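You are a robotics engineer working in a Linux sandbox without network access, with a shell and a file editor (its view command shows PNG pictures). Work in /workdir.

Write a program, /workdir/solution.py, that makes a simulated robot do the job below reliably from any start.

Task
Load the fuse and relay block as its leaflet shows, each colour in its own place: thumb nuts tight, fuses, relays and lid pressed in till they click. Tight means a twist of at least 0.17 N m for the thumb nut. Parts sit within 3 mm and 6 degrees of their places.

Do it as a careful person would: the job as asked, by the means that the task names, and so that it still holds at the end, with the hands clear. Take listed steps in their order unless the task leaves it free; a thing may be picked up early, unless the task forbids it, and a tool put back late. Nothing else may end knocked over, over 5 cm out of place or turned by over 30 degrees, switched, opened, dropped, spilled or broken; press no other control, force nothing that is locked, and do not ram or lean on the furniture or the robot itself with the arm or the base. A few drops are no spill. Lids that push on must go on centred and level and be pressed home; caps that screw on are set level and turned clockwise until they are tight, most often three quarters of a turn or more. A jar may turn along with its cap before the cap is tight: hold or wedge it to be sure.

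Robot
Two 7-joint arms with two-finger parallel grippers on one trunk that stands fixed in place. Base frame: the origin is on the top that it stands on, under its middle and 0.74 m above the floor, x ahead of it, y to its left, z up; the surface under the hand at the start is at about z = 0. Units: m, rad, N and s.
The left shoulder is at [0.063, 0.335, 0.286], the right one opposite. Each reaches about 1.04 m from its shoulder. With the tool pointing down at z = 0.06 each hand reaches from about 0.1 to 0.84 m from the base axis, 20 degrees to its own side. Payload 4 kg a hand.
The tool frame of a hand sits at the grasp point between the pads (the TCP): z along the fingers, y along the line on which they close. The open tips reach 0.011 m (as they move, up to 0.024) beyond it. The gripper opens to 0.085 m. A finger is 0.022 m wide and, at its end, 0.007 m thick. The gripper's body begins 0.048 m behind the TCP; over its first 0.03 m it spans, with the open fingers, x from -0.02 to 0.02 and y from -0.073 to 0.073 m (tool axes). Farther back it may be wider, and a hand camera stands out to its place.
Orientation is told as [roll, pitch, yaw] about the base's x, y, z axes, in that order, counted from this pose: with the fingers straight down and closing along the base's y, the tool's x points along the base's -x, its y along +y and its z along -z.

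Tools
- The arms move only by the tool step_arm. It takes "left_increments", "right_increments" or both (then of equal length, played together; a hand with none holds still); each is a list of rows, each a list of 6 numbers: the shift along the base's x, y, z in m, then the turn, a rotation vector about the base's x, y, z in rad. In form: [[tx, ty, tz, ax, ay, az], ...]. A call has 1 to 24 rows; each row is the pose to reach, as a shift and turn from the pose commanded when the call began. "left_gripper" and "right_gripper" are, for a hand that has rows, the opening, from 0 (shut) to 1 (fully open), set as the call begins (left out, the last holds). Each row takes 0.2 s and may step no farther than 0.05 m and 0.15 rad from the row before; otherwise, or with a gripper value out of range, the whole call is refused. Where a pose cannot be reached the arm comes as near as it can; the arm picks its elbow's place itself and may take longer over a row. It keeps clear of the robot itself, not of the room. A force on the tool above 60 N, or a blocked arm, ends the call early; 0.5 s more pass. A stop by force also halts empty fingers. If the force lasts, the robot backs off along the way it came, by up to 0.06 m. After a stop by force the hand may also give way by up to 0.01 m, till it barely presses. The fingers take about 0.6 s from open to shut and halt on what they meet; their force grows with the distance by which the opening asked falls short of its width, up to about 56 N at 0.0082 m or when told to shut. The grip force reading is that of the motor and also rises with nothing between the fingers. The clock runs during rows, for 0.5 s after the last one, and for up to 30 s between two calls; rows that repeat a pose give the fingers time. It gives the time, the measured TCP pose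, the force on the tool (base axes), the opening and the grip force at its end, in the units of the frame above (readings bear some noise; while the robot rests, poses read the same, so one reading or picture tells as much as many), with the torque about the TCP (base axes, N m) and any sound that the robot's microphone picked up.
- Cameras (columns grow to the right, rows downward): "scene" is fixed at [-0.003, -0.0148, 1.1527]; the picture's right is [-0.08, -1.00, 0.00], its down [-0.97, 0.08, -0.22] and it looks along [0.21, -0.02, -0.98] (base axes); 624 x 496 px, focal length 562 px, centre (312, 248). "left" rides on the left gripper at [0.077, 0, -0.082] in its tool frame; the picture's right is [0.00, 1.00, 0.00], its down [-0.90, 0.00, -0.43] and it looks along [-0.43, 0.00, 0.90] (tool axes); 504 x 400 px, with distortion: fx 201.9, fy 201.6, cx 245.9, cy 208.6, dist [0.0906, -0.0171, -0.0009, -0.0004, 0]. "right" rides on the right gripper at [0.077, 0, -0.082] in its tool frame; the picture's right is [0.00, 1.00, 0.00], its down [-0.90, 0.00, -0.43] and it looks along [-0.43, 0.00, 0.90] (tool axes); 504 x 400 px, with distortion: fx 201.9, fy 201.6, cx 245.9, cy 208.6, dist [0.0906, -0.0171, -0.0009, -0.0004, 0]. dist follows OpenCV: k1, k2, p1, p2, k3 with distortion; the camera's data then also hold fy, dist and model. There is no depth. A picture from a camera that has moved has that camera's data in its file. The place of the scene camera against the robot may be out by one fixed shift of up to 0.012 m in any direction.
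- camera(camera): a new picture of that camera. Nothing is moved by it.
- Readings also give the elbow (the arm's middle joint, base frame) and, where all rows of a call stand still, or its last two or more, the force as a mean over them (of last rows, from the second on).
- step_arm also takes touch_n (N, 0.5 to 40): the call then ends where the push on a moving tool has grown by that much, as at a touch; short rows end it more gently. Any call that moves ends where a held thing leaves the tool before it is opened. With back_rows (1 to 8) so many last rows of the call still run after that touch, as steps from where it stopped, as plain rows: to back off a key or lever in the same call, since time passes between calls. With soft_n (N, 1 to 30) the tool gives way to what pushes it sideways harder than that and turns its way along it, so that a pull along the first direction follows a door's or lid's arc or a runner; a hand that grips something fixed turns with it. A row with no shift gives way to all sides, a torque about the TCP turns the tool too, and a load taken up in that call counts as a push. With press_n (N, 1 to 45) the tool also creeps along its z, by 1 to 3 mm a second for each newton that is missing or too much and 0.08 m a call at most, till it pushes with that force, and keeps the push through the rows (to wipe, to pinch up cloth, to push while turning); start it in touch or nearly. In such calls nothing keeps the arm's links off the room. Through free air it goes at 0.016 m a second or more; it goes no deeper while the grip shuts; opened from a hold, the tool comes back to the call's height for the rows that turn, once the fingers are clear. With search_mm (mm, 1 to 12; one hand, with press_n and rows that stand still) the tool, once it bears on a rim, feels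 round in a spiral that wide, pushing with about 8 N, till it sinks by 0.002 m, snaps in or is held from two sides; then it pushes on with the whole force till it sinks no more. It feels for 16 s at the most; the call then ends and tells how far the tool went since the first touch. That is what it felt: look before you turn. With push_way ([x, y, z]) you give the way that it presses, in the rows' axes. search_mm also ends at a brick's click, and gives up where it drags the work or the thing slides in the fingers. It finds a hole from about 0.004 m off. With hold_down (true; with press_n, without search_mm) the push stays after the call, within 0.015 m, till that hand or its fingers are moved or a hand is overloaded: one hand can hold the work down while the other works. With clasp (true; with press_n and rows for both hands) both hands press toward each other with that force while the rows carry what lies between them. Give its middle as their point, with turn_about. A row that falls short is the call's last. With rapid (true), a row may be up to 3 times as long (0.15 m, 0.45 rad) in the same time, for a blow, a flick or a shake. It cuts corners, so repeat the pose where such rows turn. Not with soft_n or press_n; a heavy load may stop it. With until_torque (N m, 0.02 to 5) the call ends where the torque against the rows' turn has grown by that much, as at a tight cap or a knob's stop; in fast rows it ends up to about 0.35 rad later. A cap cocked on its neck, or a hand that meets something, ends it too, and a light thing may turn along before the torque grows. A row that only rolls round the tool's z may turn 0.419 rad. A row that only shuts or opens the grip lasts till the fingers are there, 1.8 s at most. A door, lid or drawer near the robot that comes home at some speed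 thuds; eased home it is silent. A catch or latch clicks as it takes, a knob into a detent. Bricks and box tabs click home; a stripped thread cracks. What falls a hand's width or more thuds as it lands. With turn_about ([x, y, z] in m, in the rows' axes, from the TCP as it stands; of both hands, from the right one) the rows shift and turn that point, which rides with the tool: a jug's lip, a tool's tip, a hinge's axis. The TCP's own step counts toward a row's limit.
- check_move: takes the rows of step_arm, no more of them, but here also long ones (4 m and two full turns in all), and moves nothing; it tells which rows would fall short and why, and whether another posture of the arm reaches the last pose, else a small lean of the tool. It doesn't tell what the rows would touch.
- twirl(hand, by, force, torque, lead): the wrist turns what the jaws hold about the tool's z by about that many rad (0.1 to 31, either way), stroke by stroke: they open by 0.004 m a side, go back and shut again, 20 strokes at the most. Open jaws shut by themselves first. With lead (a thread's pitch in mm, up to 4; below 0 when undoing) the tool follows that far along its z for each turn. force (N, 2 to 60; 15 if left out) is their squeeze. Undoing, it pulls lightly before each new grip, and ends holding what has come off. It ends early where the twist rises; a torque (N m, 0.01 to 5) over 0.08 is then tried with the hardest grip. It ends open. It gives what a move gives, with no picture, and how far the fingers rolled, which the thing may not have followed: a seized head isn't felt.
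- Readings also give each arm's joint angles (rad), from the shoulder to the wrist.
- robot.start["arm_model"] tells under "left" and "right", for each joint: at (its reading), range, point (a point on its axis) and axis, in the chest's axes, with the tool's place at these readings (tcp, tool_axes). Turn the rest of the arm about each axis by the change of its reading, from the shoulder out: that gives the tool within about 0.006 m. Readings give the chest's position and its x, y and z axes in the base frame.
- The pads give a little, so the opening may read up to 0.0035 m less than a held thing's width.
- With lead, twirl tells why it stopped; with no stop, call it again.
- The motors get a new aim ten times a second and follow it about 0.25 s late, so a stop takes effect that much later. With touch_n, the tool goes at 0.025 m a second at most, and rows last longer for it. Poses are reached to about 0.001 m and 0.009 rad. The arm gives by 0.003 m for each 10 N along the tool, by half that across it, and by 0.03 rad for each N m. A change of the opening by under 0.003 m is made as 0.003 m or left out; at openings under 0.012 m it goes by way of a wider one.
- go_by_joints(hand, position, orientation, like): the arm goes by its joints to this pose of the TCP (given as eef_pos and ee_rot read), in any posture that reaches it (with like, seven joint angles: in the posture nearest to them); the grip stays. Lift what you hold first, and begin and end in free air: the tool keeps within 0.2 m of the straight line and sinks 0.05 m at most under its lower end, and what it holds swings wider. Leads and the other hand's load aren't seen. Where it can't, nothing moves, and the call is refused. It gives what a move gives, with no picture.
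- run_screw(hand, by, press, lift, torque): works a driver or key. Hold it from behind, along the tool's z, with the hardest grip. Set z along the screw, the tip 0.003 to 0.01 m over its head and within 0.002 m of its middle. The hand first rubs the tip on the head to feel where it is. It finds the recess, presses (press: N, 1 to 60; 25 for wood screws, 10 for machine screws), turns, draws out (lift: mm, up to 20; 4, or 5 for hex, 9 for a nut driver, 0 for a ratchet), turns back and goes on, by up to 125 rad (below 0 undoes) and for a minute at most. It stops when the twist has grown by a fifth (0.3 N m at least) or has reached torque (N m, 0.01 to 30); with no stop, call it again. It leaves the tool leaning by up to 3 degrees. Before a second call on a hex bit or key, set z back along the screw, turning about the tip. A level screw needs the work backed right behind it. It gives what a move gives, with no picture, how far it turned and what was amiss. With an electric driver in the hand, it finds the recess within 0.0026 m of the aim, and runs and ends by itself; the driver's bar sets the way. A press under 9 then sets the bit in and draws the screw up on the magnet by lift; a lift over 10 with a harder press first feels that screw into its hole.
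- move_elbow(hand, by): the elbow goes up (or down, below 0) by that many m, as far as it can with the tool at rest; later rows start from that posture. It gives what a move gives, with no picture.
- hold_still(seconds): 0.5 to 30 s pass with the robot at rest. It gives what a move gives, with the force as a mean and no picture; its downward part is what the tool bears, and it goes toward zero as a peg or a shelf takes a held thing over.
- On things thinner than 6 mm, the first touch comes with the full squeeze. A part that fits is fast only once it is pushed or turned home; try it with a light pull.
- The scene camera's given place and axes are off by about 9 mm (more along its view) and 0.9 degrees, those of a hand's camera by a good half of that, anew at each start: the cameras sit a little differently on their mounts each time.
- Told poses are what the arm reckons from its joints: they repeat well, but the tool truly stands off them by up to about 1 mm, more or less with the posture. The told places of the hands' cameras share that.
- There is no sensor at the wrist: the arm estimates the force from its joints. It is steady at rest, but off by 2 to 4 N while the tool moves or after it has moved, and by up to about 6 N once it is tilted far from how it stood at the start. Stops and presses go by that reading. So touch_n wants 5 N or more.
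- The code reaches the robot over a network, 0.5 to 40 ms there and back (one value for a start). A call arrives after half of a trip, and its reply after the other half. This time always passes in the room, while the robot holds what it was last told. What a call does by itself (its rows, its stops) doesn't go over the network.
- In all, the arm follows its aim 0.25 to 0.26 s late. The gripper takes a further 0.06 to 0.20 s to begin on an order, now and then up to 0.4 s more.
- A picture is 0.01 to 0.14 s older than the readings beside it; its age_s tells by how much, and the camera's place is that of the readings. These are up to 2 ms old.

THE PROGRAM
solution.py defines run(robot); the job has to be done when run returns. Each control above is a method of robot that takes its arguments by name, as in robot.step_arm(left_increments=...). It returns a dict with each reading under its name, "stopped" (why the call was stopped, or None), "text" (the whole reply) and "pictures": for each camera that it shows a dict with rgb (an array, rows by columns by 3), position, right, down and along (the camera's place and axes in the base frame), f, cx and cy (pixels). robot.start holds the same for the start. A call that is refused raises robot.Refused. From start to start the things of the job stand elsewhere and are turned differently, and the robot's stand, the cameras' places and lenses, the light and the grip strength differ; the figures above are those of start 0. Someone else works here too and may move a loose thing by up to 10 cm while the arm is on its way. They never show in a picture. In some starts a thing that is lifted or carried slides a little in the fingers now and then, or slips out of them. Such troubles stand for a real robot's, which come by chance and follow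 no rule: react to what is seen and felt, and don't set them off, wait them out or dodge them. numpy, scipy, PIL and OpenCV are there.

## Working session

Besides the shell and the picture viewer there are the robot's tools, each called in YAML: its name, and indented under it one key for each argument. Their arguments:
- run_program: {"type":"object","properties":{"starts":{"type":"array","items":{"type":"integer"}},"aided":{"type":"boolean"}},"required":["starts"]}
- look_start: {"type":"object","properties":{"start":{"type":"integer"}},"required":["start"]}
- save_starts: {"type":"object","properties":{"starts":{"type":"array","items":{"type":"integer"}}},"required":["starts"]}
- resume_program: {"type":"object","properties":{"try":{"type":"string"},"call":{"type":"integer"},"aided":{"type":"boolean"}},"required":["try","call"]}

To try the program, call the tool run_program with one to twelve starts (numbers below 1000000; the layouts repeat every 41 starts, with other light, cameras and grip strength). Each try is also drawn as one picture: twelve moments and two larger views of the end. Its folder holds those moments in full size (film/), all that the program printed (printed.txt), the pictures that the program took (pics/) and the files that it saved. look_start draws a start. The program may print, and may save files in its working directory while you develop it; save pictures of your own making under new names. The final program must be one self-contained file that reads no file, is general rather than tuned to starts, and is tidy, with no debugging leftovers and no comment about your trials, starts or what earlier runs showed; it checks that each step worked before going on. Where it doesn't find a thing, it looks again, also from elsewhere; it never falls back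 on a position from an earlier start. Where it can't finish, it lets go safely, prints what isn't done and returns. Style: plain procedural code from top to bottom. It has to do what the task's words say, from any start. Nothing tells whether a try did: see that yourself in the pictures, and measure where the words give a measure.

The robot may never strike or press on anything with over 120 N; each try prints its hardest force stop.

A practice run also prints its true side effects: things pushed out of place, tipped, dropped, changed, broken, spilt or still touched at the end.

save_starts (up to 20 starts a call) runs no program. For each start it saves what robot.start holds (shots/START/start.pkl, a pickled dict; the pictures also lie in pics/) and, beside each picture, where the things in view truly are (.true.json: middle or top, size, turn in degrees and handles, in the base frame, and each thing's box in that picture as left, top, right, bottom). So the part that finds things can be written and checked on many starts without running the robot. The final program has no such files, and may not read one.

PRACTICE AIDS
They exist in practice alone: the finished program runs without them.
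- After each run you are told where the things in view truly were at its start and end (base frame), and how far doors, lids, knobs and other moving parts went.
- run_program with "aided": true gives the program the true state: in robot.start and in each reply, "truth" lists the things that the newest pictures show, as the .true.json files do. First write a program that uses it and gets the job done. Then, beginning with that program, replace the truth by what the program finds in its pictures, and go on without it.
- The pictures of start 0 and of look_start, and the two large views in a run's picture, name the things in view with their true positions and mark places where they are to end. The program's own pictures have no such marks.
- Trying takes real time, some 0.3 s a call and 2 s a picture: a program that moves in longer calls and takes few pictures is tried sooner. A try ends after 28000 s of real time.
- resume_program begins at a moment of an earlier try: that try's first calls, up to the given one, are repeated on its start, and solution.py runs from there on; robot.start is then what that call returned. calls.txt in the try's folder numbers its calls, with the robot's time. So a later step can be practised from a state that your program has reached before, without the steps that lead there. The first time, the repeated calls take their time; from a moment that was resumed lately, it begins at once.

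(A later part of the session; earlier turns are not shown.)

View /workdir/v/a.png

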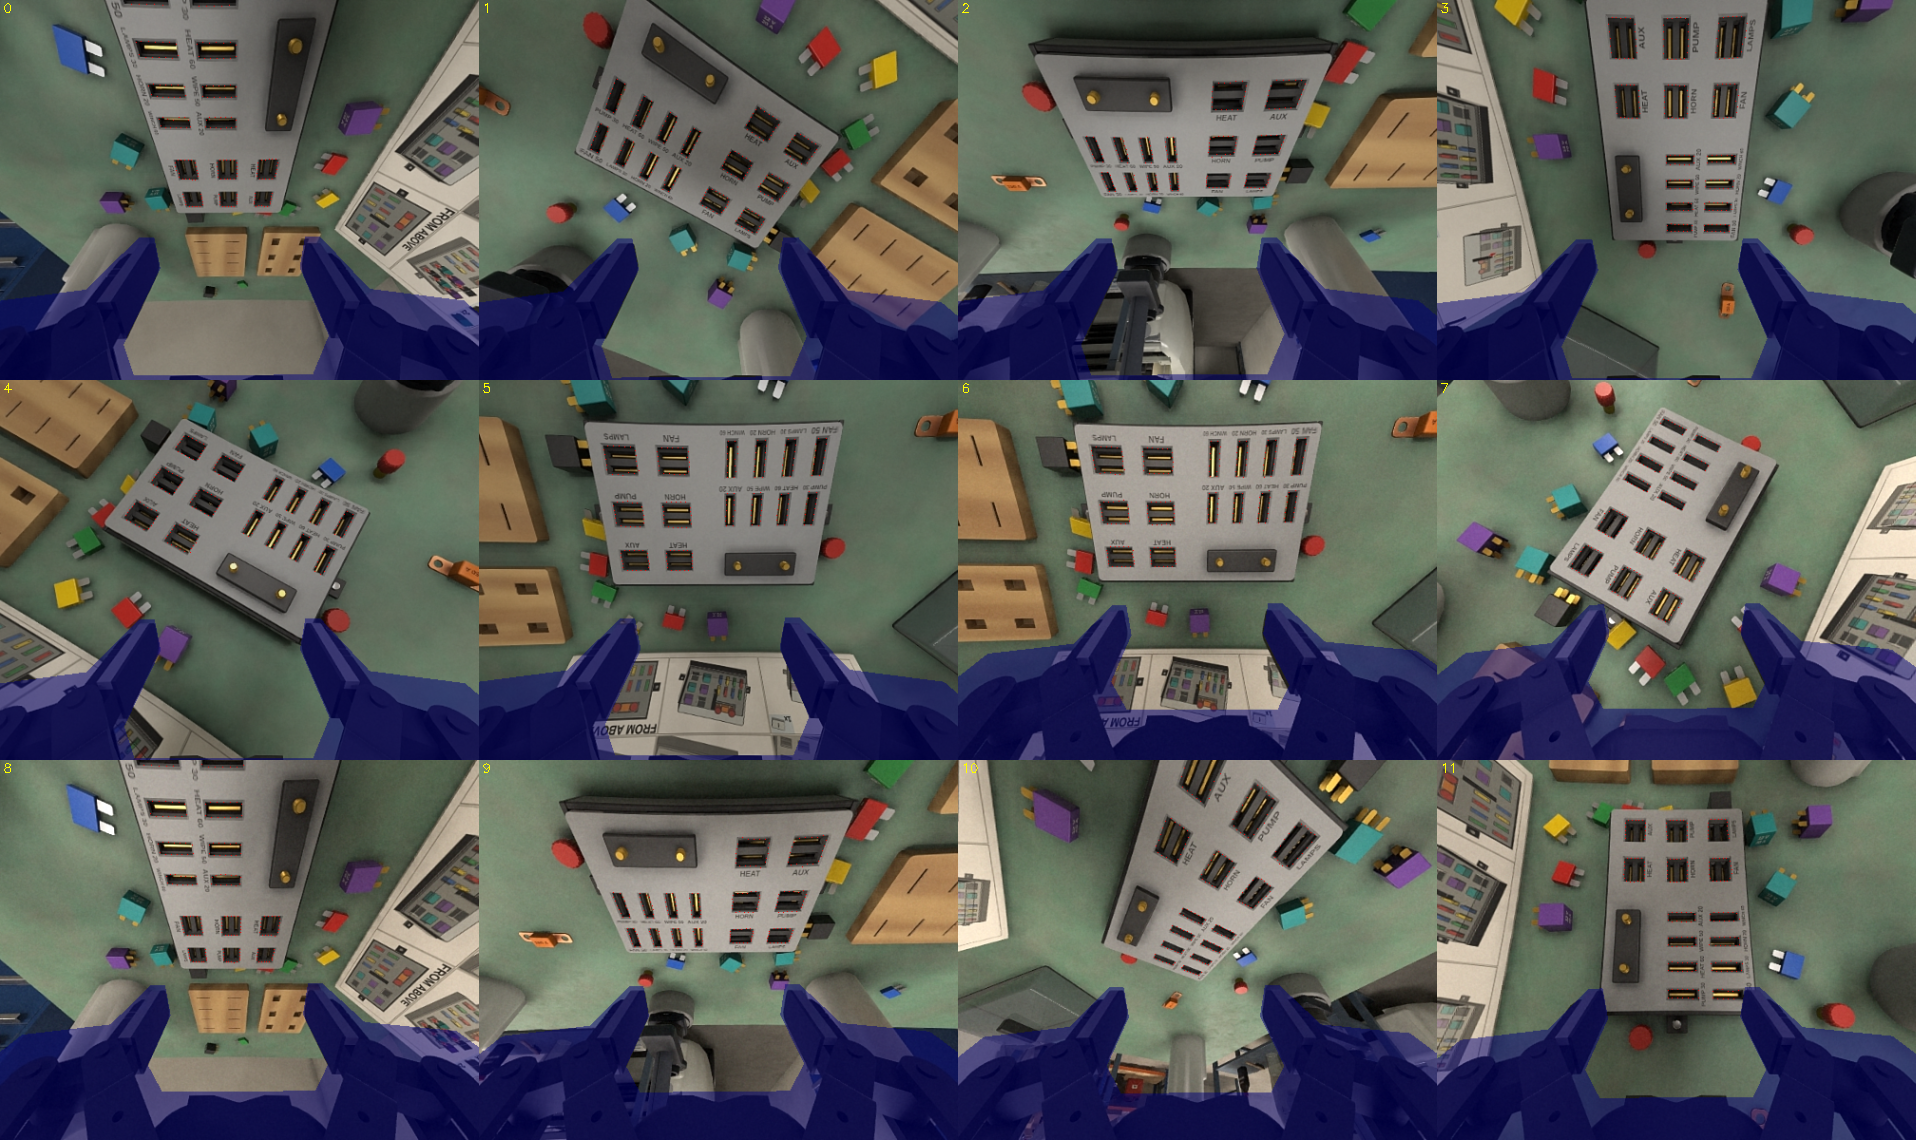

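```bash
cd /workdir && wc -l src/* && cat build.sh off.py
```

```text
   43 src/00_head.py
   69 src/10_geometry.py
  107 src/20_clearance.py
  154 src/30_motion.py
   91 src/40_camera.py
  151 src/45_block.py
   37 src/x_base.py
   35 src/x_e2.py
   23 src/x_e3.py
   28 src/x_log.py
  738 total
#!/bin/bash
cd /workdir; { for f in src/[0-8]*.py; do cat $f; echo; echo; done; cat ${@:-src/90_run.py}; } > solution.py; python3 -m py_compile solution.py
import glob,pickle,sys,os,time,numpy as np,cv2
np.set_printoptions(precision=2,suppress=True,linewidth=170)
for f in sorted(glob.glob('/workdir/src/[0-8]*.py')): exec(compile(open(f).read(),f,'exec'),globals())
def load(run):
    d=glob.glob(f'/workdir/runs/{run}*')[0] if not os.path.isdir(run) else run
    L=pickle.load(open(d+'/log.pkl','rb'))
    for k in ('mount','white','block','shoulder','fixtures','now'): globals()[k].clear(); globals()[k].update(L[k])
    return L
def show(ims,out='/workdir/v/a.png',cols=4,scale=1.,labels=None,rot=False):
    o=[]
    for k,im in enumerate(ims):
        im=np.ascontiguousarray((im[::-1,::-1] if rot else im)[...,::-1]) if im.ndim==3 else cv2.cvtColor(np.clip(im,0,255).astype(np.uint8),cv2.COLOR_GRAY2BGR)
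        if scale!=1: im=cv2.resize(im,None,fx=scale,fy=scale,interpolation=cv2.INTER_CUBIC if scale>1 else cv2.INTER_AREA)
        cv2.putText(im,str(labels[k] if labels else k),(3,12),0,0.42,(0,255,255),1); o.append(im)
    h=max(i.shape[0] for i in o);w=max(i.shape[1] for i in o); cols=min(cols,len(o))
    M=np.zeros(((len(o)+cols-1)//cols*h,cols*w,3),np.uint8)
    for k,i in enumerate(o): M[k//cols*h:k//cols*h+i.shape[0],k%cols*w:k%cols*w+i.shape[1]]=i
    cv2.imwrite(out,M)
```

```bash
cd /workdir && cat src/00_head.py src/10_geometry.py src/20_clearance.py src/30_motion.py
```

```text
"""Loads the fuse and relay block as its leaflet shows.

Both hand cameras are calibrated on the block, the top is surveyed and the leaflet is read.
Then main fuse, thumb nuts, fuses, relays and lid are fitted in the leaflet's order.
A pose is a pair (position, rotation matrix) in the base frame; units are m, rad and N.
"""
import itertools

import cv2
import numpy as np
from scipy.optimize import least_squares, linear_sum_assignment
from scipy.spatial.transform import Rotation

HANDS = ("left", "right")
OTHER = {"left": "right", "right": "left"}
X, Y, Z = np.eye(3)

# The robot.
TOOL_DOWN = np.diag([-1.0, 1.0, -1.0])
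UPPER_ARM, FOREARM, WRIST_TO_TCP = 0.421, 0.314, 0.309
FULL_OPENING = 0.085
CAMERA_IN_TOOL = np.array([0.077, 0.0, -0.082])

# The block, in its own frame: origin on the top under its middle, x toward the studs.
DECK_Z, POCKET_RIM_Z, PLINTH_Z = 0.0445, 0.0428, 0.0505
DECK_HALF = (0.077, 0.117)
FUSE_POCKETS = [(x, y) for x in (-0.005, -0.051) for y in (0.101, 0.073, 0.045, 0.017)]
RELAY_POCKETS = [(x, y) for x in (0.049, 0.0, -0.049) for y in (-0.0397, -0.0897)]
POCKETS = ([(x, y, 0.015, 0.0049) for x, y in FUSE_POCKETS]
           + [(x, y, 0.0115, 0.0145) for x, y in RELAY_POCKETS])
STUDS = [(0.0524, 0.077), (0.0524, 0.026)]

# The leaflet's stand.
LEAFLET_WIDTH, LEAFLET_LENGTH, LEAFLET_SLOPE = 0.42, 0.305, np.radians(60)

now = {}        # the newest readings
shoulder = {}   # per hand, where its shoulder is
mount = {}      # per hand, how its camera sits off its told place: shift and turn
white = {}      # per camera, the gains that make the block's deck neutral
block = {}      # per hand, the block's pose as that hand finds it
fixtures = {}   # by name, the boxes of things that are in the way
parts = []      # the job's things
held = {}       # per hand, the part in it and that part's pose in the tool frame
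# ---------------------------------------------------------------- geometry

def turn(vector):
    return Rotation.from_rotvec(vector).as_matrix()


def turn_of(matrix):
    return Rotation.from_matrix(matrix).as_rotvec()


def length(vector):
    return np.linalg.norm(vector, axis=-1)


def unit(vector):
    return vector / np.maximum(length(vector), 1e-12)[..., None]


def wrap(angle):
    return (angle + np.pi) % (2 * np.pi) - np.pi


def about_z(angle):
    return turn(np.multiply.outer(angle, Z))


def chain(a, b):
    """The pose b, given in the frame a. Either may be an array of poses."""
    return a[0] + np.einsum("...ij,...j->...i", a[1], b[0]), a[1] @ b[1]


def invert(pose):
    back = np.swapaxes(pose[1], -1, -2)
    return -np.einsum("...ij,...j->...i", back, pose[0]), back


def place(pose, points):
    return pose[0][..., None, :] + points @ np.swapaxes(pose[1], -1, -2)


def shifted(pose, shift):
    return pose[0] + shift, pose[1]


def pick_out(poses, index):
    return poses[0][index], poses[1][index]


def gap_between(a, b):
    return length(a[0] - b[0]), length(turn_of(a[1] @ b[1].T))


def corners(half):
    return np.array(list(itertools.product((-1, 1), repeat=3))) * half


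def box(pose, middle, half):
    return pose[0] + pose[1] @ np.array(middle, float), pose[1], np.array(half, float)


def box_distance(points, a_box):
    beyond = np.abs((points - a_box[0]) @ a_box[1]) - a_box[2]
    return length(np.maximum(beyond, 0)) + np.minimum(beyond.max(-1), 0)


def rod_distance(points, rod):
    start, end, radius = rod
    along = np.clip((points - start) @ (end - start) / ((end - start) @ (end - start)), 0, 1)
    return length(points - start - along[..., None] * (end - start)) - radius
# ---------------------------------------------------------------- reach and clearance

def tool_pose(hand):
    rotation = Rotation.from_euler("xyz", now[hand + "_ee_rot"]).as_matrix() @ TOOL_DOWN
    return np.array(now[hand + "_eef_pos"], float), rotation


def opening(hand):
    return now[hand + "_gripper_width"]


def tip_reach(width):
    """How far the fingertips stand beyond the TCP: they swing forward as they shut."""
    return np.sqrt(0.0575 ** 2 - (width / 2 - 0.0057) ** 2) - 0.033


def hand_balls(width):
    """The hand as balls (x, y, z, radius) in the tool frame; the radii hold a margin."""
    tip, balls = tip_reach(width), []
    for side in (-1, 1):
        for back in np.linspace(0, 0.036, 7):
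            for out in (0, 0.0075 + back / 7):
                balls += [(x, side * (width / 2 + out), tip - back, 0)
                          for x in np.linspace(-0.011, 0.011, 4)]
        joints = np.array([(width / 2 + 0.007, tip - 0.046), (width / 2 + 0.024, tip - 0.053),
                           (0.054 + width / 7, -0.075), (0.035, -0.085)])
        for start, end, count in zip(joints, joints[1:], (2, 4, 2)):
            for y, z in np.linspace(start, end, count, endpoint=False):
                balls += [(x, side * y, z, 0.010) for x in (-0.0115, 0.0115)]
    balls += [(0, y, -0.071, 0.024) for y in (-0.02, 0, 0.02)]
    balls += [(0, 0, z, 0.045) for z in np.arange(-0.115, -0.28, -0.03)]
    balls += [(-0.046, y, z, 0.017) for y in (-0.009, 0.009) for z in (-0.094, -0.113)]
    balls += [(0.081, 0, -0.098, 0.025), (0.055, 0, -0.118, 0.015), (0, 0, -WRIST_TO_TCP, 0.07)]
    balls += [(0.056, y, -0.158, 0.028) for y in (-0.026, 0, 0.026)]
    return np.array(balls)


def robot_rods(hand):
    """What of the robot this hand has to keep off: its own foot, the post and the other arm."""
    other = OTHER[hand]
    tcp, rotation = tool_pose(other)
    elbow, wrist = np.array(now[other + "_elbow"]), tcp - WRIST_TO_TCP * rotation[:, 2]
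    rods = [(shoulder[h] * [1, 1, 0], shoulder[h] * [1, 1, 0.5], 0.053) for h in HANDS]
    rods += [(shoulder[h] * [1, 1, 0.6], shoulder[h], 0.068) for h in HANDS]
    rods += [(-0.05 * Z, 0.025 * Z, 0.052), (0.1 * Z, np.array([-0.15, 0, 0.72]), 0.03),
             (shoulder[other], elbow, 0.08), (elbow, wrist, 0.08), (wrist, tcp, 0.11)]
    return rods


def clearance(hand, poses, balls, boxes):
    """For each tool pose, the least distance of the balls from top, boxes and robot."""
    points = place(poses, balls[:, :3])
    least = points[..., 2].copy()
    low, high = points.min((0, 1)) - 0.1, points.max((0, 1)) + 0.1
    for a_box in boxes + [(np.array([-0.017, 0, 0.095]), np.eye(3), np.array([0.095, 0.03, 0.018]))]:
        span = np.abs(a_box[1]) @ a_box[2]
        if (a_box[0] + span > low).all() and (a_box[0] - span < high).all():
            least = np.minimum(least, box_distance(points, a_box))
    for rod in robot_rods(hand):
        if (np.maximum(*rod[:2]) + rod[2] > low).all() and (np.minimum(*rod[:2]) - rod[2] < high).all():
            least = np.minimum(least, rod_distance(points, rod))
    return (least - balls[:, 3]).min(-1)


def obstacles(without=None):
    boxes = [a_box for group in fixtures.values() for a_box in group]
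    in_hand = [entry[0] for entry in held.values()]
    for part in parts:
        if part is not without and all(part is not other for other in in_hand):
            boxes += part_boxes(part)
    return boxes


def arm_terms(hand, poses):
    """Tool poses as the arm has them: the wrist's bearing, distance and height from the
    arm's foot, the tool's lean (two numbers) and its twist, 0 with the camera outward."""
    wrist = poses[0] - WRIST_TO_TCP * poses[1][..., 2] - shoulder[hand] * [1, 1, 0]
    bearing = np.arctan2(wrist[..., 1], wrist[..., 0])
    rotation = about_z(-bearing) @ poses[1]
    axis = np.cross(-Z, rotation[..., 2])
    lean = unit(axis) * np.arctan2(length(axis), -rotation[..., 2, 2])[..., None]
    upright = turn(-lean) @ rotation
    twist = np.arctan2(upright[..., 1, 0], upright[..., 0, 0])
    return np.stack([bearing, length(wrist[..., :2]), wrist[..., 2], lean[..., 0], lean[..., 1], twist], -1)


def poses_of_terms(hand, terms):
    lean = turn(np.concatenate([terms[..., 3:5], 0 * terms[..., :1]], -1))
    rotation = about_z(terms[..., 0]) @ lean @ about_z(terms[..., 5] + np.pi) @ TOOL_DOWN
    wrist = np.stack([terms[..., 1] * np.cos(terms[..., 0]), terms[..., 1] * np.sin(terms[..., 0]),
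                      terms[..., 2]], -1) + shoulder[hand] * [1, 1, 0]
    return wrist + WRIST_TO_TCP * rotation[..., 2], rotation


def strain(hand, poses):
    """How awkward each pose is for the arm: 0 is easy, and infinite is out of reach."""
    terms = arm_terms(hand, poses)
    bearing, out, rise = terms[..., 0], terms[..., 1], terms[..., 2] - shoulder[hand][2]
    span = np.hypot(out, rise)
    inner = np.arccos(np.clip((FOREARM ** 2 + span ** 2 - UPPER_ARM ** 2) / (2 * FOREARM * span), -1, 1))
    slope = np.arctan2(rise, out) - inner
    forearm = np.stack([np.cos(slope) * np.cos(bearing), np.cos(slope) * np.sin(bearing), np.sin(slope)], -1)
    bend = np.arccos(np.clip((forearm * poses[1][..., 2]).sum(-1), -1, 1))
    cost = (np.maximum(0.29 - out, 0) * 20 + np.maximum(span - 0.66, 0) * 15 + np.maximum(bend - 1.65, 0) * 3
            + np.maximum(0.25 - bend, 0) * 2 + np.maximum(np.abs(terms[..., 5]) - 2.5, 0)
            + np.maximum(np.abs(bearing) - 1.3, 0) * 2)
    return np.where((out > 0.254) & (span < 0.718) & (bend < 1.97) & (np.abs(bearing) < 2.2), cost, np.inf)
# ---------------------------------------------------------------- motion

def note(reply):
    now.update(reply)
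    return reply


def rows_for(start, poses):
    """Poses as rows: shifts and turns from the start, the turns running on past half a circle."""
    turns, last = turn_of(poses[1] @ start[1].T), np.zeros(3)
    for k, vector in enumerate(turns):
        turns[k] = last = min((vector + n * 2 * np.pi * unit(vector) for n in (-1, 0, 1)),
                              key=lambda option: length(option - last))
    return np.hstack([poses[0] - start[0], turns])


def straight(start, end, count=None):
    shift, angle = gap_between(start, end)
    count = count or int(max(shift / 0.008, angle / 0.03)) + 1
    share = np.arange(1, count + 1)[:, None] / count
    return start[0] + share * (end[0] - start[0]), turn(share * turn_of(end[1] @ start[1].T)) @ start[1]


def joined(*paths):
    return np.concatenate([path[0] for path in paths]), np.concatenate([path[1] for path in paths])


def step(robot, hand, rows, width=None, **options):
    options[hand + "_increments"] = np.asarray(rows, float).tolist()
    if width is not None:
        options[hand + "_gripper"] = float(np.clip(width / FULL_OPENING, 0, 1))
    return note(robot.step_arm(**options))


def follow(robot, hand, path, width=None, pace=0.045, **options):
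    """Plays a finely divided path in as few rows as the pace allows. Tells why it stopped, if it did."""
    while len(path[0]):
        fine = rows_for(tool_pose(hand), path)
        rows, last, k = [], np.zeros(6), 0
        while k < len(fine) and len(rows) < 24 and length(last[3:]) < 2.6:
            excess = np.maximum(length(fine[k:, :3] - last[:3]) / pace, length(fine[k:, 3:] - last[3:]) / 0.145)
            if excess[0] > 1:
                last = last + (fine[k] - last) / (excess[0] + 0.01)
            else:
                k += int(np.argmax(excess > 1)) or len(excess)
                last = fine[k - 1]
            rows.append(last)
        reply = step(robot, hand, rows, width, **options)
        if reply["stopped"]:
            return reply["stopped"]
        path = pick_out(path, slice(k, None))
    return None


def go_straight(robot, hand, pose, width=None, pace=0.045, **options):
    start = tool_pose(hand)
    shift, angle = gap_between(start, pose)
    count = int(max(shift / pace, angle / 0.145) * 1.02) + 1
    return follow(robot, hand, straight(start, pose, count), width, pace, **options)


def set_fingers(robot, hand, width, rows=1):
    return step(robot, hand, np.zeros((rows, 6)), width)


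def carried_balls(hand, width):
    balls = hand_balls(width)
    if hand in held:
        part, in_tool = held[hand]
        balls = np.vstack([balls, np.pad(place(in_tool, part_outline(part["kind"])), ((0, 0), (0, 1)))])
    return balls


def routes(hand, goal, width):
    """Yields clear paths to the goal: up, round the arm's own foot, and down. The easiest come first."""
    start, balls, boxes = tool_pose(hand), carried_balls(hand, width), obstacles()
    joints = now[hand + "_joint angles"]
    wound = (joints[4] + joints[6]) * (-1 if hand == "left" else 1)
    ends = clearance(hand, (np.array([start[0], goal[0]]), np.array([start[1], goal[1]])), balls, boxes)
    first, last = arm_terms(hand, start), arm_terms(hand, goal)
    twist = wound + wrap(first[5] - wound)
    twists = [t for t in last[5] + np.array([-2 * np.pi, 0, 2 * np.pi]) if abs(t) < 4.0]
    for end_twist in sorted(twists, key=lambda t: abs(t - twist) + 6 * max(abs(t) - 2.9, 0)):
        for height, bulge in sorted(itertools.product((0, 0.09, 0.13, 0.18, 0.25, 0.33, 0.4), (0, 0.08, -0.08, 0.18)),
                                    key=lambda option: option[0] + 2 * abs(option[1])):
            up = shifted(start, max(height - start[0][2], 0) * Z)
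            over = shifted(goal, max(height - goal[0][2], 0) * Z)
            a, b = arm_terms(hand, up), arm_terms(hand, over)
            a[5], b[5] = twist, end_twist
            share = np.linspace(0, 1, int(np.abs((b - a) * [40, 80, 80, 30, 30, 25]).max() + 200 * abs(bulge)) + 2)[1:]
            terms = a + share[:, None] * (b - a)
            terms[:, 1] = np.maximum(terms[:, 1] + bulge * np.sin(np.pi * share), min(a[1], b[1], 0.26))
            path = joined(straight(start, up), poses_of_terms(hand, terms), straight(over, goal))
            reach = np.abs(path[0] - start[0]).sum(1), np.abs(path[0] - goal[0]).sum(1)
            wanted = np.minimum(0.022, np.minimum(ends[0] + 0.1 * reach[0], ends[1] + 0.1 * reach[1]) - 0.002)
            if (clearance(hand, path, balls, boxes) > wanted).all():
                yield path
                break


def arm_can_follow(robot, hand, path):
    rows = rows_for(tool_pose(hand), path)
    keep = np.unique(np.linspace(len(rows) - 1, 0, 24, endpoint=False).round().astype(int))
    try:
        reply = robot.check_move(**{hand + "_increments": rows[keep].tolist()})
    except robot.Refused:
        return False
    return not any("fall short" in name for name in reply)


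def find_route(robot, hand, goal, width, then=None):
    """A route to the goal that the arm can follow, and go on from to the pose 'then'."""
    for path in routes(hand, goal, width):
        if arm_can_follow(robot, hand, joined(path, straight(goal, then)) if then else path):
            return path
    return None


def travel(robot, hand, goal, width=None, then=None):
    """Takes the hand to the goal through free air. Tells whether it got there."""
    path = find_route(robot, hand, goal, opening(hand) if width is None else max(width, opening(hand)), then)
    if path is None or follow(robot, hand, path, width):
        return False
    shift, angle = gap_between(tool_pose(hand), goal)
    if shift > 0.003 or angle > 0.03:
        go_straight(robot, hand, goal)
        shift, angle = gap_between(tool_pose(hand), goal)
    return shift < 0.004 and angle < 0.04


def rest_pose(hand):
    side = 1 if hand == "left" else -1
    return poses_of_terms(hand, np.array([0.6 * side, 0.33, 0.66, 0, 0, 0]))


def unwind(robot, hand):
    """Brings an arm that stands high in free air to its rest pose, elbow up and wrist unwound."""
    position, rotation = rest_pose(hand)
    try:
        note(robot.go_by_joints(hand=hand, position=position.tolist(), like=[-0.6, -0.1, 0, 1.7, 0, 1.5, 0],
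                                orientation=Rotation.from_matrix(rotation @ TOOL_DOWN).as_euler("xyz").tolist()))
    except robot.Refused:
        return False
    return True


def park(robot, hand):
    goal = rest_pose(hand)
    if gap_between(tool_pose(hand), goal)[0] > 0.01 and not travel(robot, hand, goal):
        pose = tool_pose(hand)
        go_straight(robot, hand, shifted(pose, max(0.38 - pose[0][2], 0) * Z))
        unwind(robot, hand)
    if np.abs(now[hand + "_joint angles"])[[2, 4]].max() > 1.3 and hand not in held:
        unwind(robot, hand)
```

```bash
cd /workdir && cat src/40_camera.py src/45_block.py src/x_log.py src/x_e3.py
```

```text
# ---------------------------------------------------------------- cameras

def view_of(name, picture):
    """A picture with all that is needed to use it later."""
    left, _, right = np.linalg.svd(np.array([picture["right"], picture["down"], picture["along"]]).T)
    view = {"name": name, "rgb": np.asarray(picture["rgb"], np.uint8),
            "told": (np.array(picture["position"], float), left @ right),
            "focal": np.array([picture["f"], picture.get("fy", picture["f"])]),
            "centre": np.array([picture["cx"], picture["cy"]]),
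            "dist": np.array(picture.get("dist", np.zeros(5)), float)}
    if name in HANDS:
        view.update(tool=tool_pose(name), opening=opening(name))
    return view


def snap(robot, name):
    return view_of(name, robot.camera(camera=name)["pictures"][name])


def eye(view, correction=None):
    """The camera's true pose."""
    correction = mount.get(view["name"], np.zeros(6)) if correction is None else correction
    return chain(view["told"], (correction[:3], turn(correction[3:])))


def project(view, points, pose=None):
    pose = pose or eye(view)
    local = (points - pose[0]) @ pose[1]
    flat = local[..., :2] / np.maximum(local[..., 2:], 0.005)
    k1, k2, p1, p2, k3 = view["dist"]
    x, y = np.clip(flat[..., 0], -2, 2), np.clip(flat[..., 1], -2, 2)
    r2 = np.minimum(x * x + y * y, 3.0)
    bent = flat * (1 + r2 * (k1 + r2 * (k2 + r2 * k3)))[..., None]
    bent += np.stack([2 * p1 * x * y + p2 * (r2 + 2 * x * x), p1 * (r2 + 2 * y * y) + 2 * p2 * x * y], -1)
    return bent * view["focal"] + view["centre"]


def sight_lines(view, pixels):
    flat = (np.asarray(pixels, float) - view["centre"]) / view["focal"]
    flat = cv2.undistortPoints(flat.reshape(-1, 1, 2), np.eye(3), view["dist"]).reshape(flat.shape)
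    return np.concatenate([flat, np.ones_like(flat[..., :1])], -1) @ eye(view)[1].T


def at_height(view, pixels, height):
    lines, origin = sight_lines(view, pixels), eye(view)[0]
    return origin + lines * ((height - origin[2]) / np.minimum(lines[..., 2], -1e-3))[..., None]


def sample(image, pixels, how=cv2.INTER_LINEAR):
    """The image at these pixels, 0 outside it."""
    grid = np.clip(pixels, -9, 9999).astype(np.float32).reshape(-1, pixels.shape[-2], 2)
    pieces = [cv2.remap(image, grid[k:k + 30000], None, how) for k in range(0, len(grid), 30000)]
    return np.concatenate(pieces).reshape(pixels.shape[:-1] + image.shape[2:])


def plane(pose, half_x, half_y, cell):
    """A grid of points on a pose's xy plane; rows run along its x, columns along its y."""
    xs, ys = (np.arange(-round(half / cell), round(half / cell) + 1) * cell for half in (half_x, half_y))
    return pose[0] + xs[:, None, None] * pose[1][:, 0] + ys[None, :, None] * pose[1][:, 1]


def paint(view, mask, points, value=1):
    """Fills the outline of these points in a mask."""
    pixels = np.clip(project(view, points), -2000, 2000)
    cv2.fillConvexPoly(mask, cv2.convexHull((pixels * 16).astype(np.int32)), value, shift=4)


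def unhidden(view):
    """The pixels that the camera's own hand leaves free."""
    if "free" not in view:
        view["free"] = np.ones(view["rgb"].shape[:2], np.uint8)
        if view["name"] in HANDS:
            half, tip = view["opening"] / 2, tip_reach(view["opening"])
            pad = [(x, half + out, tip - back) for x in (-0.0112, 0.0112)
                   for out, back in ((0, 0), (0.008, 0), (0, 0.04), (0.014, 0.04))]
            link = [(x, y, z) for x in (-0.02, 0.02) for y, z in
                    ((half, tip - 0.04), (half + 0.032, tip - 0.044), (0.075, -0.06), (0.004 + half / 4, -0.06))]
            palm = [(x, y, z) for x in (-0.02, 0.014) for y in (-0.035, 0.035) for z in (-0.05, -0.07)]
            for piece, side in itertools.product((pad, link, palm), (-1, 1)):
                paint(view, view["free"], place(view["tool"], np.array(piece) * [1, side, 1]), 0)
    return view["free"]


def looking_at(target, distance, bearing, elevation, above_middle=0.3):
    """Tool poses from which the hand's camera sees the target clear of the fingers.
    The camera stands off the target toward the bearing; past a quarter turn of elevation it is upside down."""
    slant = np.arcsin(0.43) - above_middle
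    rotation = (about_z(np.asarray(bearing) + np.pi)
                @ turn(np.multiply.outer(np.asarray(elevation) - np.pi / 2 + slant, Y)) @ TOOL_DOWN)
    line = np.array([-np.sin(slant), 0, np.cos(slant)])
    return target - rotation @ (CAMERA_IN_TOOL + distance * line), rotation
# ---------------------------------------------------------------- the block, and calibration on it

def flat_pose(x, y, yaw):
    return np.array([x, y, 0.0]), about_z(yaw)


def deck_drawing(cell, yaw):
    """The block from above, light with dark pockets, and the mask of its deck."""
    points = plane(flat_pose(0, 0, -yaw), 0.142, 0.142, cell / 2)
    x, y = points[..., 0], points[..., 1]
    drawing = np.ones(x.shape, np.float32)
    for px, py, half_x, half_y in POCKETS + [(*np.mean(STUDS, 0), 0.0125, 0.038)]:
        drawing[(abs(x - px) < half_x) & (abs(y - py) < half_y)] = 0
    deck = (abs(x) < DECK_HALF[0]) & (abs(y) < DECK_HALF[1])
    return cv2.blur(drawing, (3, 3))[::2, ::2], deck[::2, ::2].astype(np.float32)


def match_deck(view, pose, reach, cell, yaws):
    """Where the deck fits best within reach of the pose: (fit, position, yaw from the pose's)."""
    points = plane(shifted(pose, POCKET_RIM_Z * Z), reach[0] + 0.142, reach[1] + 0.142, cell)
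    pixels = project(view, points)
    seen = sample(unhidden(view).astype(np.float32), pixels)
    light = sample(view["rgb"].min(2).astype(np.float32), pixels)
    light = (light - cv2.blur(light * seen, (25, 25)) / (cv2.blur(seen, (25, 25)) + 1e-3)) * seen
    best = (0, pose[0], 0)
    for yaw in yaws:
        drawing, deck = deck_drawing(cell, yaw)
        drawing = (drawing - cv2.blur(drawing * deck, (25, 25)) / (cv2.blur(deck, (25, 25)) + 1e-3)) * deck
        energy = cv2.matchTemplate(light * light, deck, cv2.TM_CCORR) + 50 * deck.sum()
        fit = cv2.matchTemplate(light, drawing, cv2.TM_CCORR) / np.sqrt(energy * (drawing ** 2).sum())
        row, column = np.unravel_index(fit.argmax(), fit.shape)
        if fit.max() > best[0]:
            best = (fit.max(), points[row + len(deck) // 2, column + len(deck) // 2] * [1, 1, 0], yaw)
    return best


def find_block(views):
    found = [match_deck(view, flat_pose(0.35, 0, 0), (0.25, 0.45), 0.003, np.radians(np.arange(-180, 180, 6)))
             + (view["name"] in HANDS,) for view in views]
    fit, position, yaw, _ = max(found, key=lambda entry: entry[0] + 0.1 * entry[3])
    return (position, about_z(yaw)) if fit > 0.5 else None


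def pocket_rims():
    """Points on the pockets' rims, and the ways that lead from them out onto the deck."""
    points, ways = [], []
    for x, y, half_x, half_y in POCKETS:
        for side in (-1, 1):
            for share in np.linspace(-0.7, 0.7, 2 if half_y < 0.01 else 5):
                points.append((x + side * half_x, y + share * half_y, POCKET_RIM_Z))
                ways.append(side * X)
            for share in np.linspace(-0.7, 0.7, 5):
                points.append((x + share * half_x, y + side * half_y, POCKET_RIM_Z))
                ways.append(side * Y)
    return np.array(points), np.array(ways)


def find_edges(view, image, points, ways, reach):
    """Looks along each way for the steepest rise of the image near its point, which lies on a level edge.
    Gives the pixels found, the edges' normals and the image's values before and after the rise."""
    pixels = project(view, points)
    along = unit(project(view, points + 1e-4 * np.cross(ways, Z)) - pixels)
    normals = along[:, ::-1] * [1, -1]
    normals *= np.sign(((project(view, points + 1e-4 * ways) - pixels) * normals).sum(1))[:, None]
    steps = np.arange(-reach - 1.25, reach + 1.3, 0.25)
    values = sample(image, pixels[:, None] + steps[:, None] * normals[:, None], cv2.INTER_CUBIC)
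    rise = values[:, 8:] - values[:, :-8]
    each, k = np.arange(len(points)), rise[:, 1:-1].argmax(1) + 1
    before, at, after = rise[each, k - 1], rise[each, k], rise[each, k + 1]
    fraction = np.clip((before - after) / np.minimum(2 * (before - 2 * at + after), -1e-6), -1, 1)
    found = pixels + (steps[k + 4] + fraction / 4)[:, None] * normals
    return found, normals, values[each, k], values[each, k + 8]


def rim_measures(view, pose, reach):
    """The pockets' rims as the view shows them: (points in the block's frame, pixels, normals)."""
    points, ways = pocket_rims()
    world, outward = place(pose, points), ways @ pose[1].T
    pixels, normals, dark, light = find_edges(view, view["rgb"][..., 2].astype(np.float32), world, outward, reach)
    toward = unit(eye(view)[0] - world)
    free = sample(cv2.erode(unhidden(view), np.ones((9, 9)), borderValue=0), pixels, cv2.INTER_NEAREST)
    good = (dark < 0.75 * light) & (light - dark > 15) & (free > 0) & ((toward * outward).sum(1) < 0.75 * toward[:, 2])
    return points[good], pixels[good], normals[good]


def rim_misfit(view, measures, pose, camera=None):
    return ((project(view, place(pose, measures[0]), camera) - measures[1]) * measures[2]).sum(1)


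def moved(pose, change):
    return pose[0] + change[:3], turn(change[3:]) @ pose[1]


def measure_block(view, pose):
    """Locks on to the pockets in one view. Gives their measures, or None if they don't fit."""
    fit, position, yaw = match_deck(view, pose, (0.04, 0.04), 0.001, np.radians(np.arange(-4, 5, 2)))
    pose = position, about_z(yaw) @ pose[1]
    for reach in (4, 3, 2, 1.5):
        measures = rim_measures(view, pose, reach)
        if fit < 0.35 or len(measures[0]) < 60:
            return None
        result = least_squares(lambda change: rim_misfit(view, measures, moved(pose, change)), np.zeros(6),
                               loss="soft_l1", f_scale=0.3, x_scale=1e-3)
        pose = moved(pose, result.x)
    return measures if np.median(np.abs(result.fun)) < 0.4 else None


def fit_mount(hand, sights, guess):
    """Finds the camera's mounting and the block's pose that explain all views of the pockets."""
    def misfit(x):
        return np.concatenate([rim_misfit(view, measures, flat_pose(*x[:3]), eye(view, x[3:]))
                               for view, measures in sights])

    start = np.r_[guess[0][:2], turn_of(guess[1])[2], np.zeros(6)]
    result = least_squares(misfit, start, loss="soft_l1", f_scale=0.3, x_scale=1e-3)
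    block[hand], mount[hand] = flat_pose(*result.x[:3]), result.x[3:]
    bare = place(block[hand], np.array([(x, -0.008, DECK_Z) for x in np.linspace(-0.06, 0.06, 25)]))
    deck = np.median([np.median(sample(view["rgb"], project(view, bare)), 0) for view, _ in sights], 0)
    white[hand] = 150 / deck
    for view, _ in sights:
        view.pop("free", None)
    return np.median(np.abs(result.fun)) < 0.6


def set_block_boxes(pose):
    fixtures["block"] = [box(pose, (0, 0, 0), (0.081, 0.121, 0.037)), box(pose, (0, 0, 0), (*DECK_HALF, DECK_Z)),
                         box(pose, (0, 0, 0), (0.012, 0.141, 0.007)),
                         box(pose, (*np.mean(STUDS, 0), 0), (0.0125, 0.038, PLINTH_Z))]


def calibrate(robot, hand, guess):
    """Looks at the block from ways as different as can be reached, and fits the camera to it."""
    bearings, slants = (grid.ravel() for grid in np.meshgrid(np.radians(np.arange(0, 360, 30)),
                                                             np.radians([-28, 0, 28])))
    poses = looking_at(guess[0] + DECK_Z * Z, 0.22, bearings, np.pi / 2 + slants)
    usable = (strain(hand, poses) < 1.2) & (clearance(hand, poses, hand_balls(FULL_OPENING), obstacles()) > 0.03)
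    chosen = []
    while usable.any() and len(chosen) < 12:
        apart = sum(-1 / (0.1 + length(turn_of(poses[1] @ poses[1][k].T))) ** 2 for k in chosen)
        chosen.append(int(np.argmax(np.where(usable, apart - 0.3 * strain(hand, poses), -np.inf))))
        usable[chosen[-1]] = False
    twists, sights = arm_terms(hand, poses)[:, 5], []
    way = -np.sign(arm_terms(hand, tool_pose(hand))[5]) or 1
    for k in sorted(chosen[:6], key=lambda k: way * twists[k]) + chosen[6:]:
        if travel(robot, hand, pick_out(poses, k), FULL_OPENING):
            view = snap(robot, hand)
            measures = measure_block(view, guess)
            sights += [(view, measures)] if measures else []
        if len(sights) >= 6 and fit_mount(hand, sights, guess):
            return [view for view, _ in sights]
    return []
import pickle, time
LOG=[]; _out=open('trace.txt','w')
def T(*a):
    print('[%.0f]'%now.get('time',0),*[np.round(x,4) if isinstance(x,(np.ndarray,float)) else x for x in a],file=_out,flush=True)
_snap=snap
def snap(robot,name):
    v=_snap(robot,name); v['tag']=TAG[0]; v['time']=now['time']; LOG.append(v); return v
TAG=['']
def dump(**extra):
    keep=('name','rgb','told','focal','centre','dist','tool','opening','tag','time','held')
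    pickle.dump(dict(views=[{k:v[k] for k in keep if k in v} for v in LOG],mount=mount,white=white,block=block,shoulder=shoulder,fixtures=fixtures,now={k:v for k,v in now.items() if k not in('pictures',)},**extra),open('log.pkl','wb'))
_acf=arm_can_follow
def arm_can_follow(robot,hand,path):
    rows = rows_for(tool_pose(hand), path)
    keep = np.unique(np.linspace(len(rows) - 1, 0, 24, endpoint=False).round().astype(int))
    try: reply = robot.check_move(**{hand + "_increments": rows[keep].tolist()})
    except robot.Refused as e: T('refused',e); return False
    bad=any("fall short" in name for name in reply)
    if bad: T('short',hand,path[0][-1],arm_terms(hand,pick_out(path,-1)).round(2),reply['text'][:300])
    return not bad
def begin(robot):
    note(robot.start)
    for hand in HANDS:
        points=robot.start['arm_model'][hand]['point']
        shoulder[hand]=np.array([points[0][0],points[0][1],points[1][2]])+robot.start['chest position']
    vs=[view_of(n,p) for n,p in robot.start['pictures'].items()]
    for v in vs: v['tag']='start'; LOG.append(v)
    return vs
def run(robot):
    vs=begin(robot)
    fixtures['unknown']=[box(flat_pose(0.75,0,0),(0,0,0),(0.25,0.8,0.15))]
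    for h in HANDS: park(robot,h); T(h,now[h+'_joint angles'],now[h+'_elbow'])
    TAG[0]='scene'; vs.append(snap(robot,'scene'))
    t=time.time(); g=find_block(vs); T('block',g[0],turn_of(g[1]),time.time()-t)
    set_block_boxes(g); del fixtures['unknown']
    sl=LEAFLET_SLOPE
    fixtures['leaflet']=[box(chain(g,(np.array([.2,0,0]),turn(-sl*Y))),(LEAFLET_LENGTH/2,0,-.05),(LEAFLET_LENGTH/2,.215,.05))]
    fixtures['low']=[box(flat_pose(.4,0,0),(0,0,0),(.4,.8,.075))]
    for h in HANDS:
        TAG[0]='cal'; ok=calibrate(robot,h,g); T(h,len(ok),mount.get(h)*1e3,block[h][0],turn_of(block[h][1]),white[h])
        TAG[0]='survey'; s=1 if h=='left' else -1
        for x,y,b,el in ((.16,.0,0,75),(.12,.22,-30,65),(.12,.5,20,70),(.35,.45,0,90),(.58,.35,-90,90),(.42,.1,180,80)):
            tg=np.array([x,y*s,0]); best=None
            for db in (0,20,-20,40,-40,90,-90,180):
                p=looking_at(tg,.36,np.radians(b*s+db),np.radians(el),.15)
                if strain(h,p)<1.5 and clearance(h,(p[0][None],p[1][None]),hand_balls(.085),obstacles())[0]>.02 and travel(robot,h,p): snap(robot,h); T(h,tg,db,now[h+'_joint angles']); break
        TAG[0]='leaflet'
        p=looking_at(g[0]+[.225,-.137,.043],.19,np.pi,np.radians(62))
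        if strain(h,p)<2 and travel(robot,h,p): snap(robot,h)
        park(robot,h)
    dump()
```

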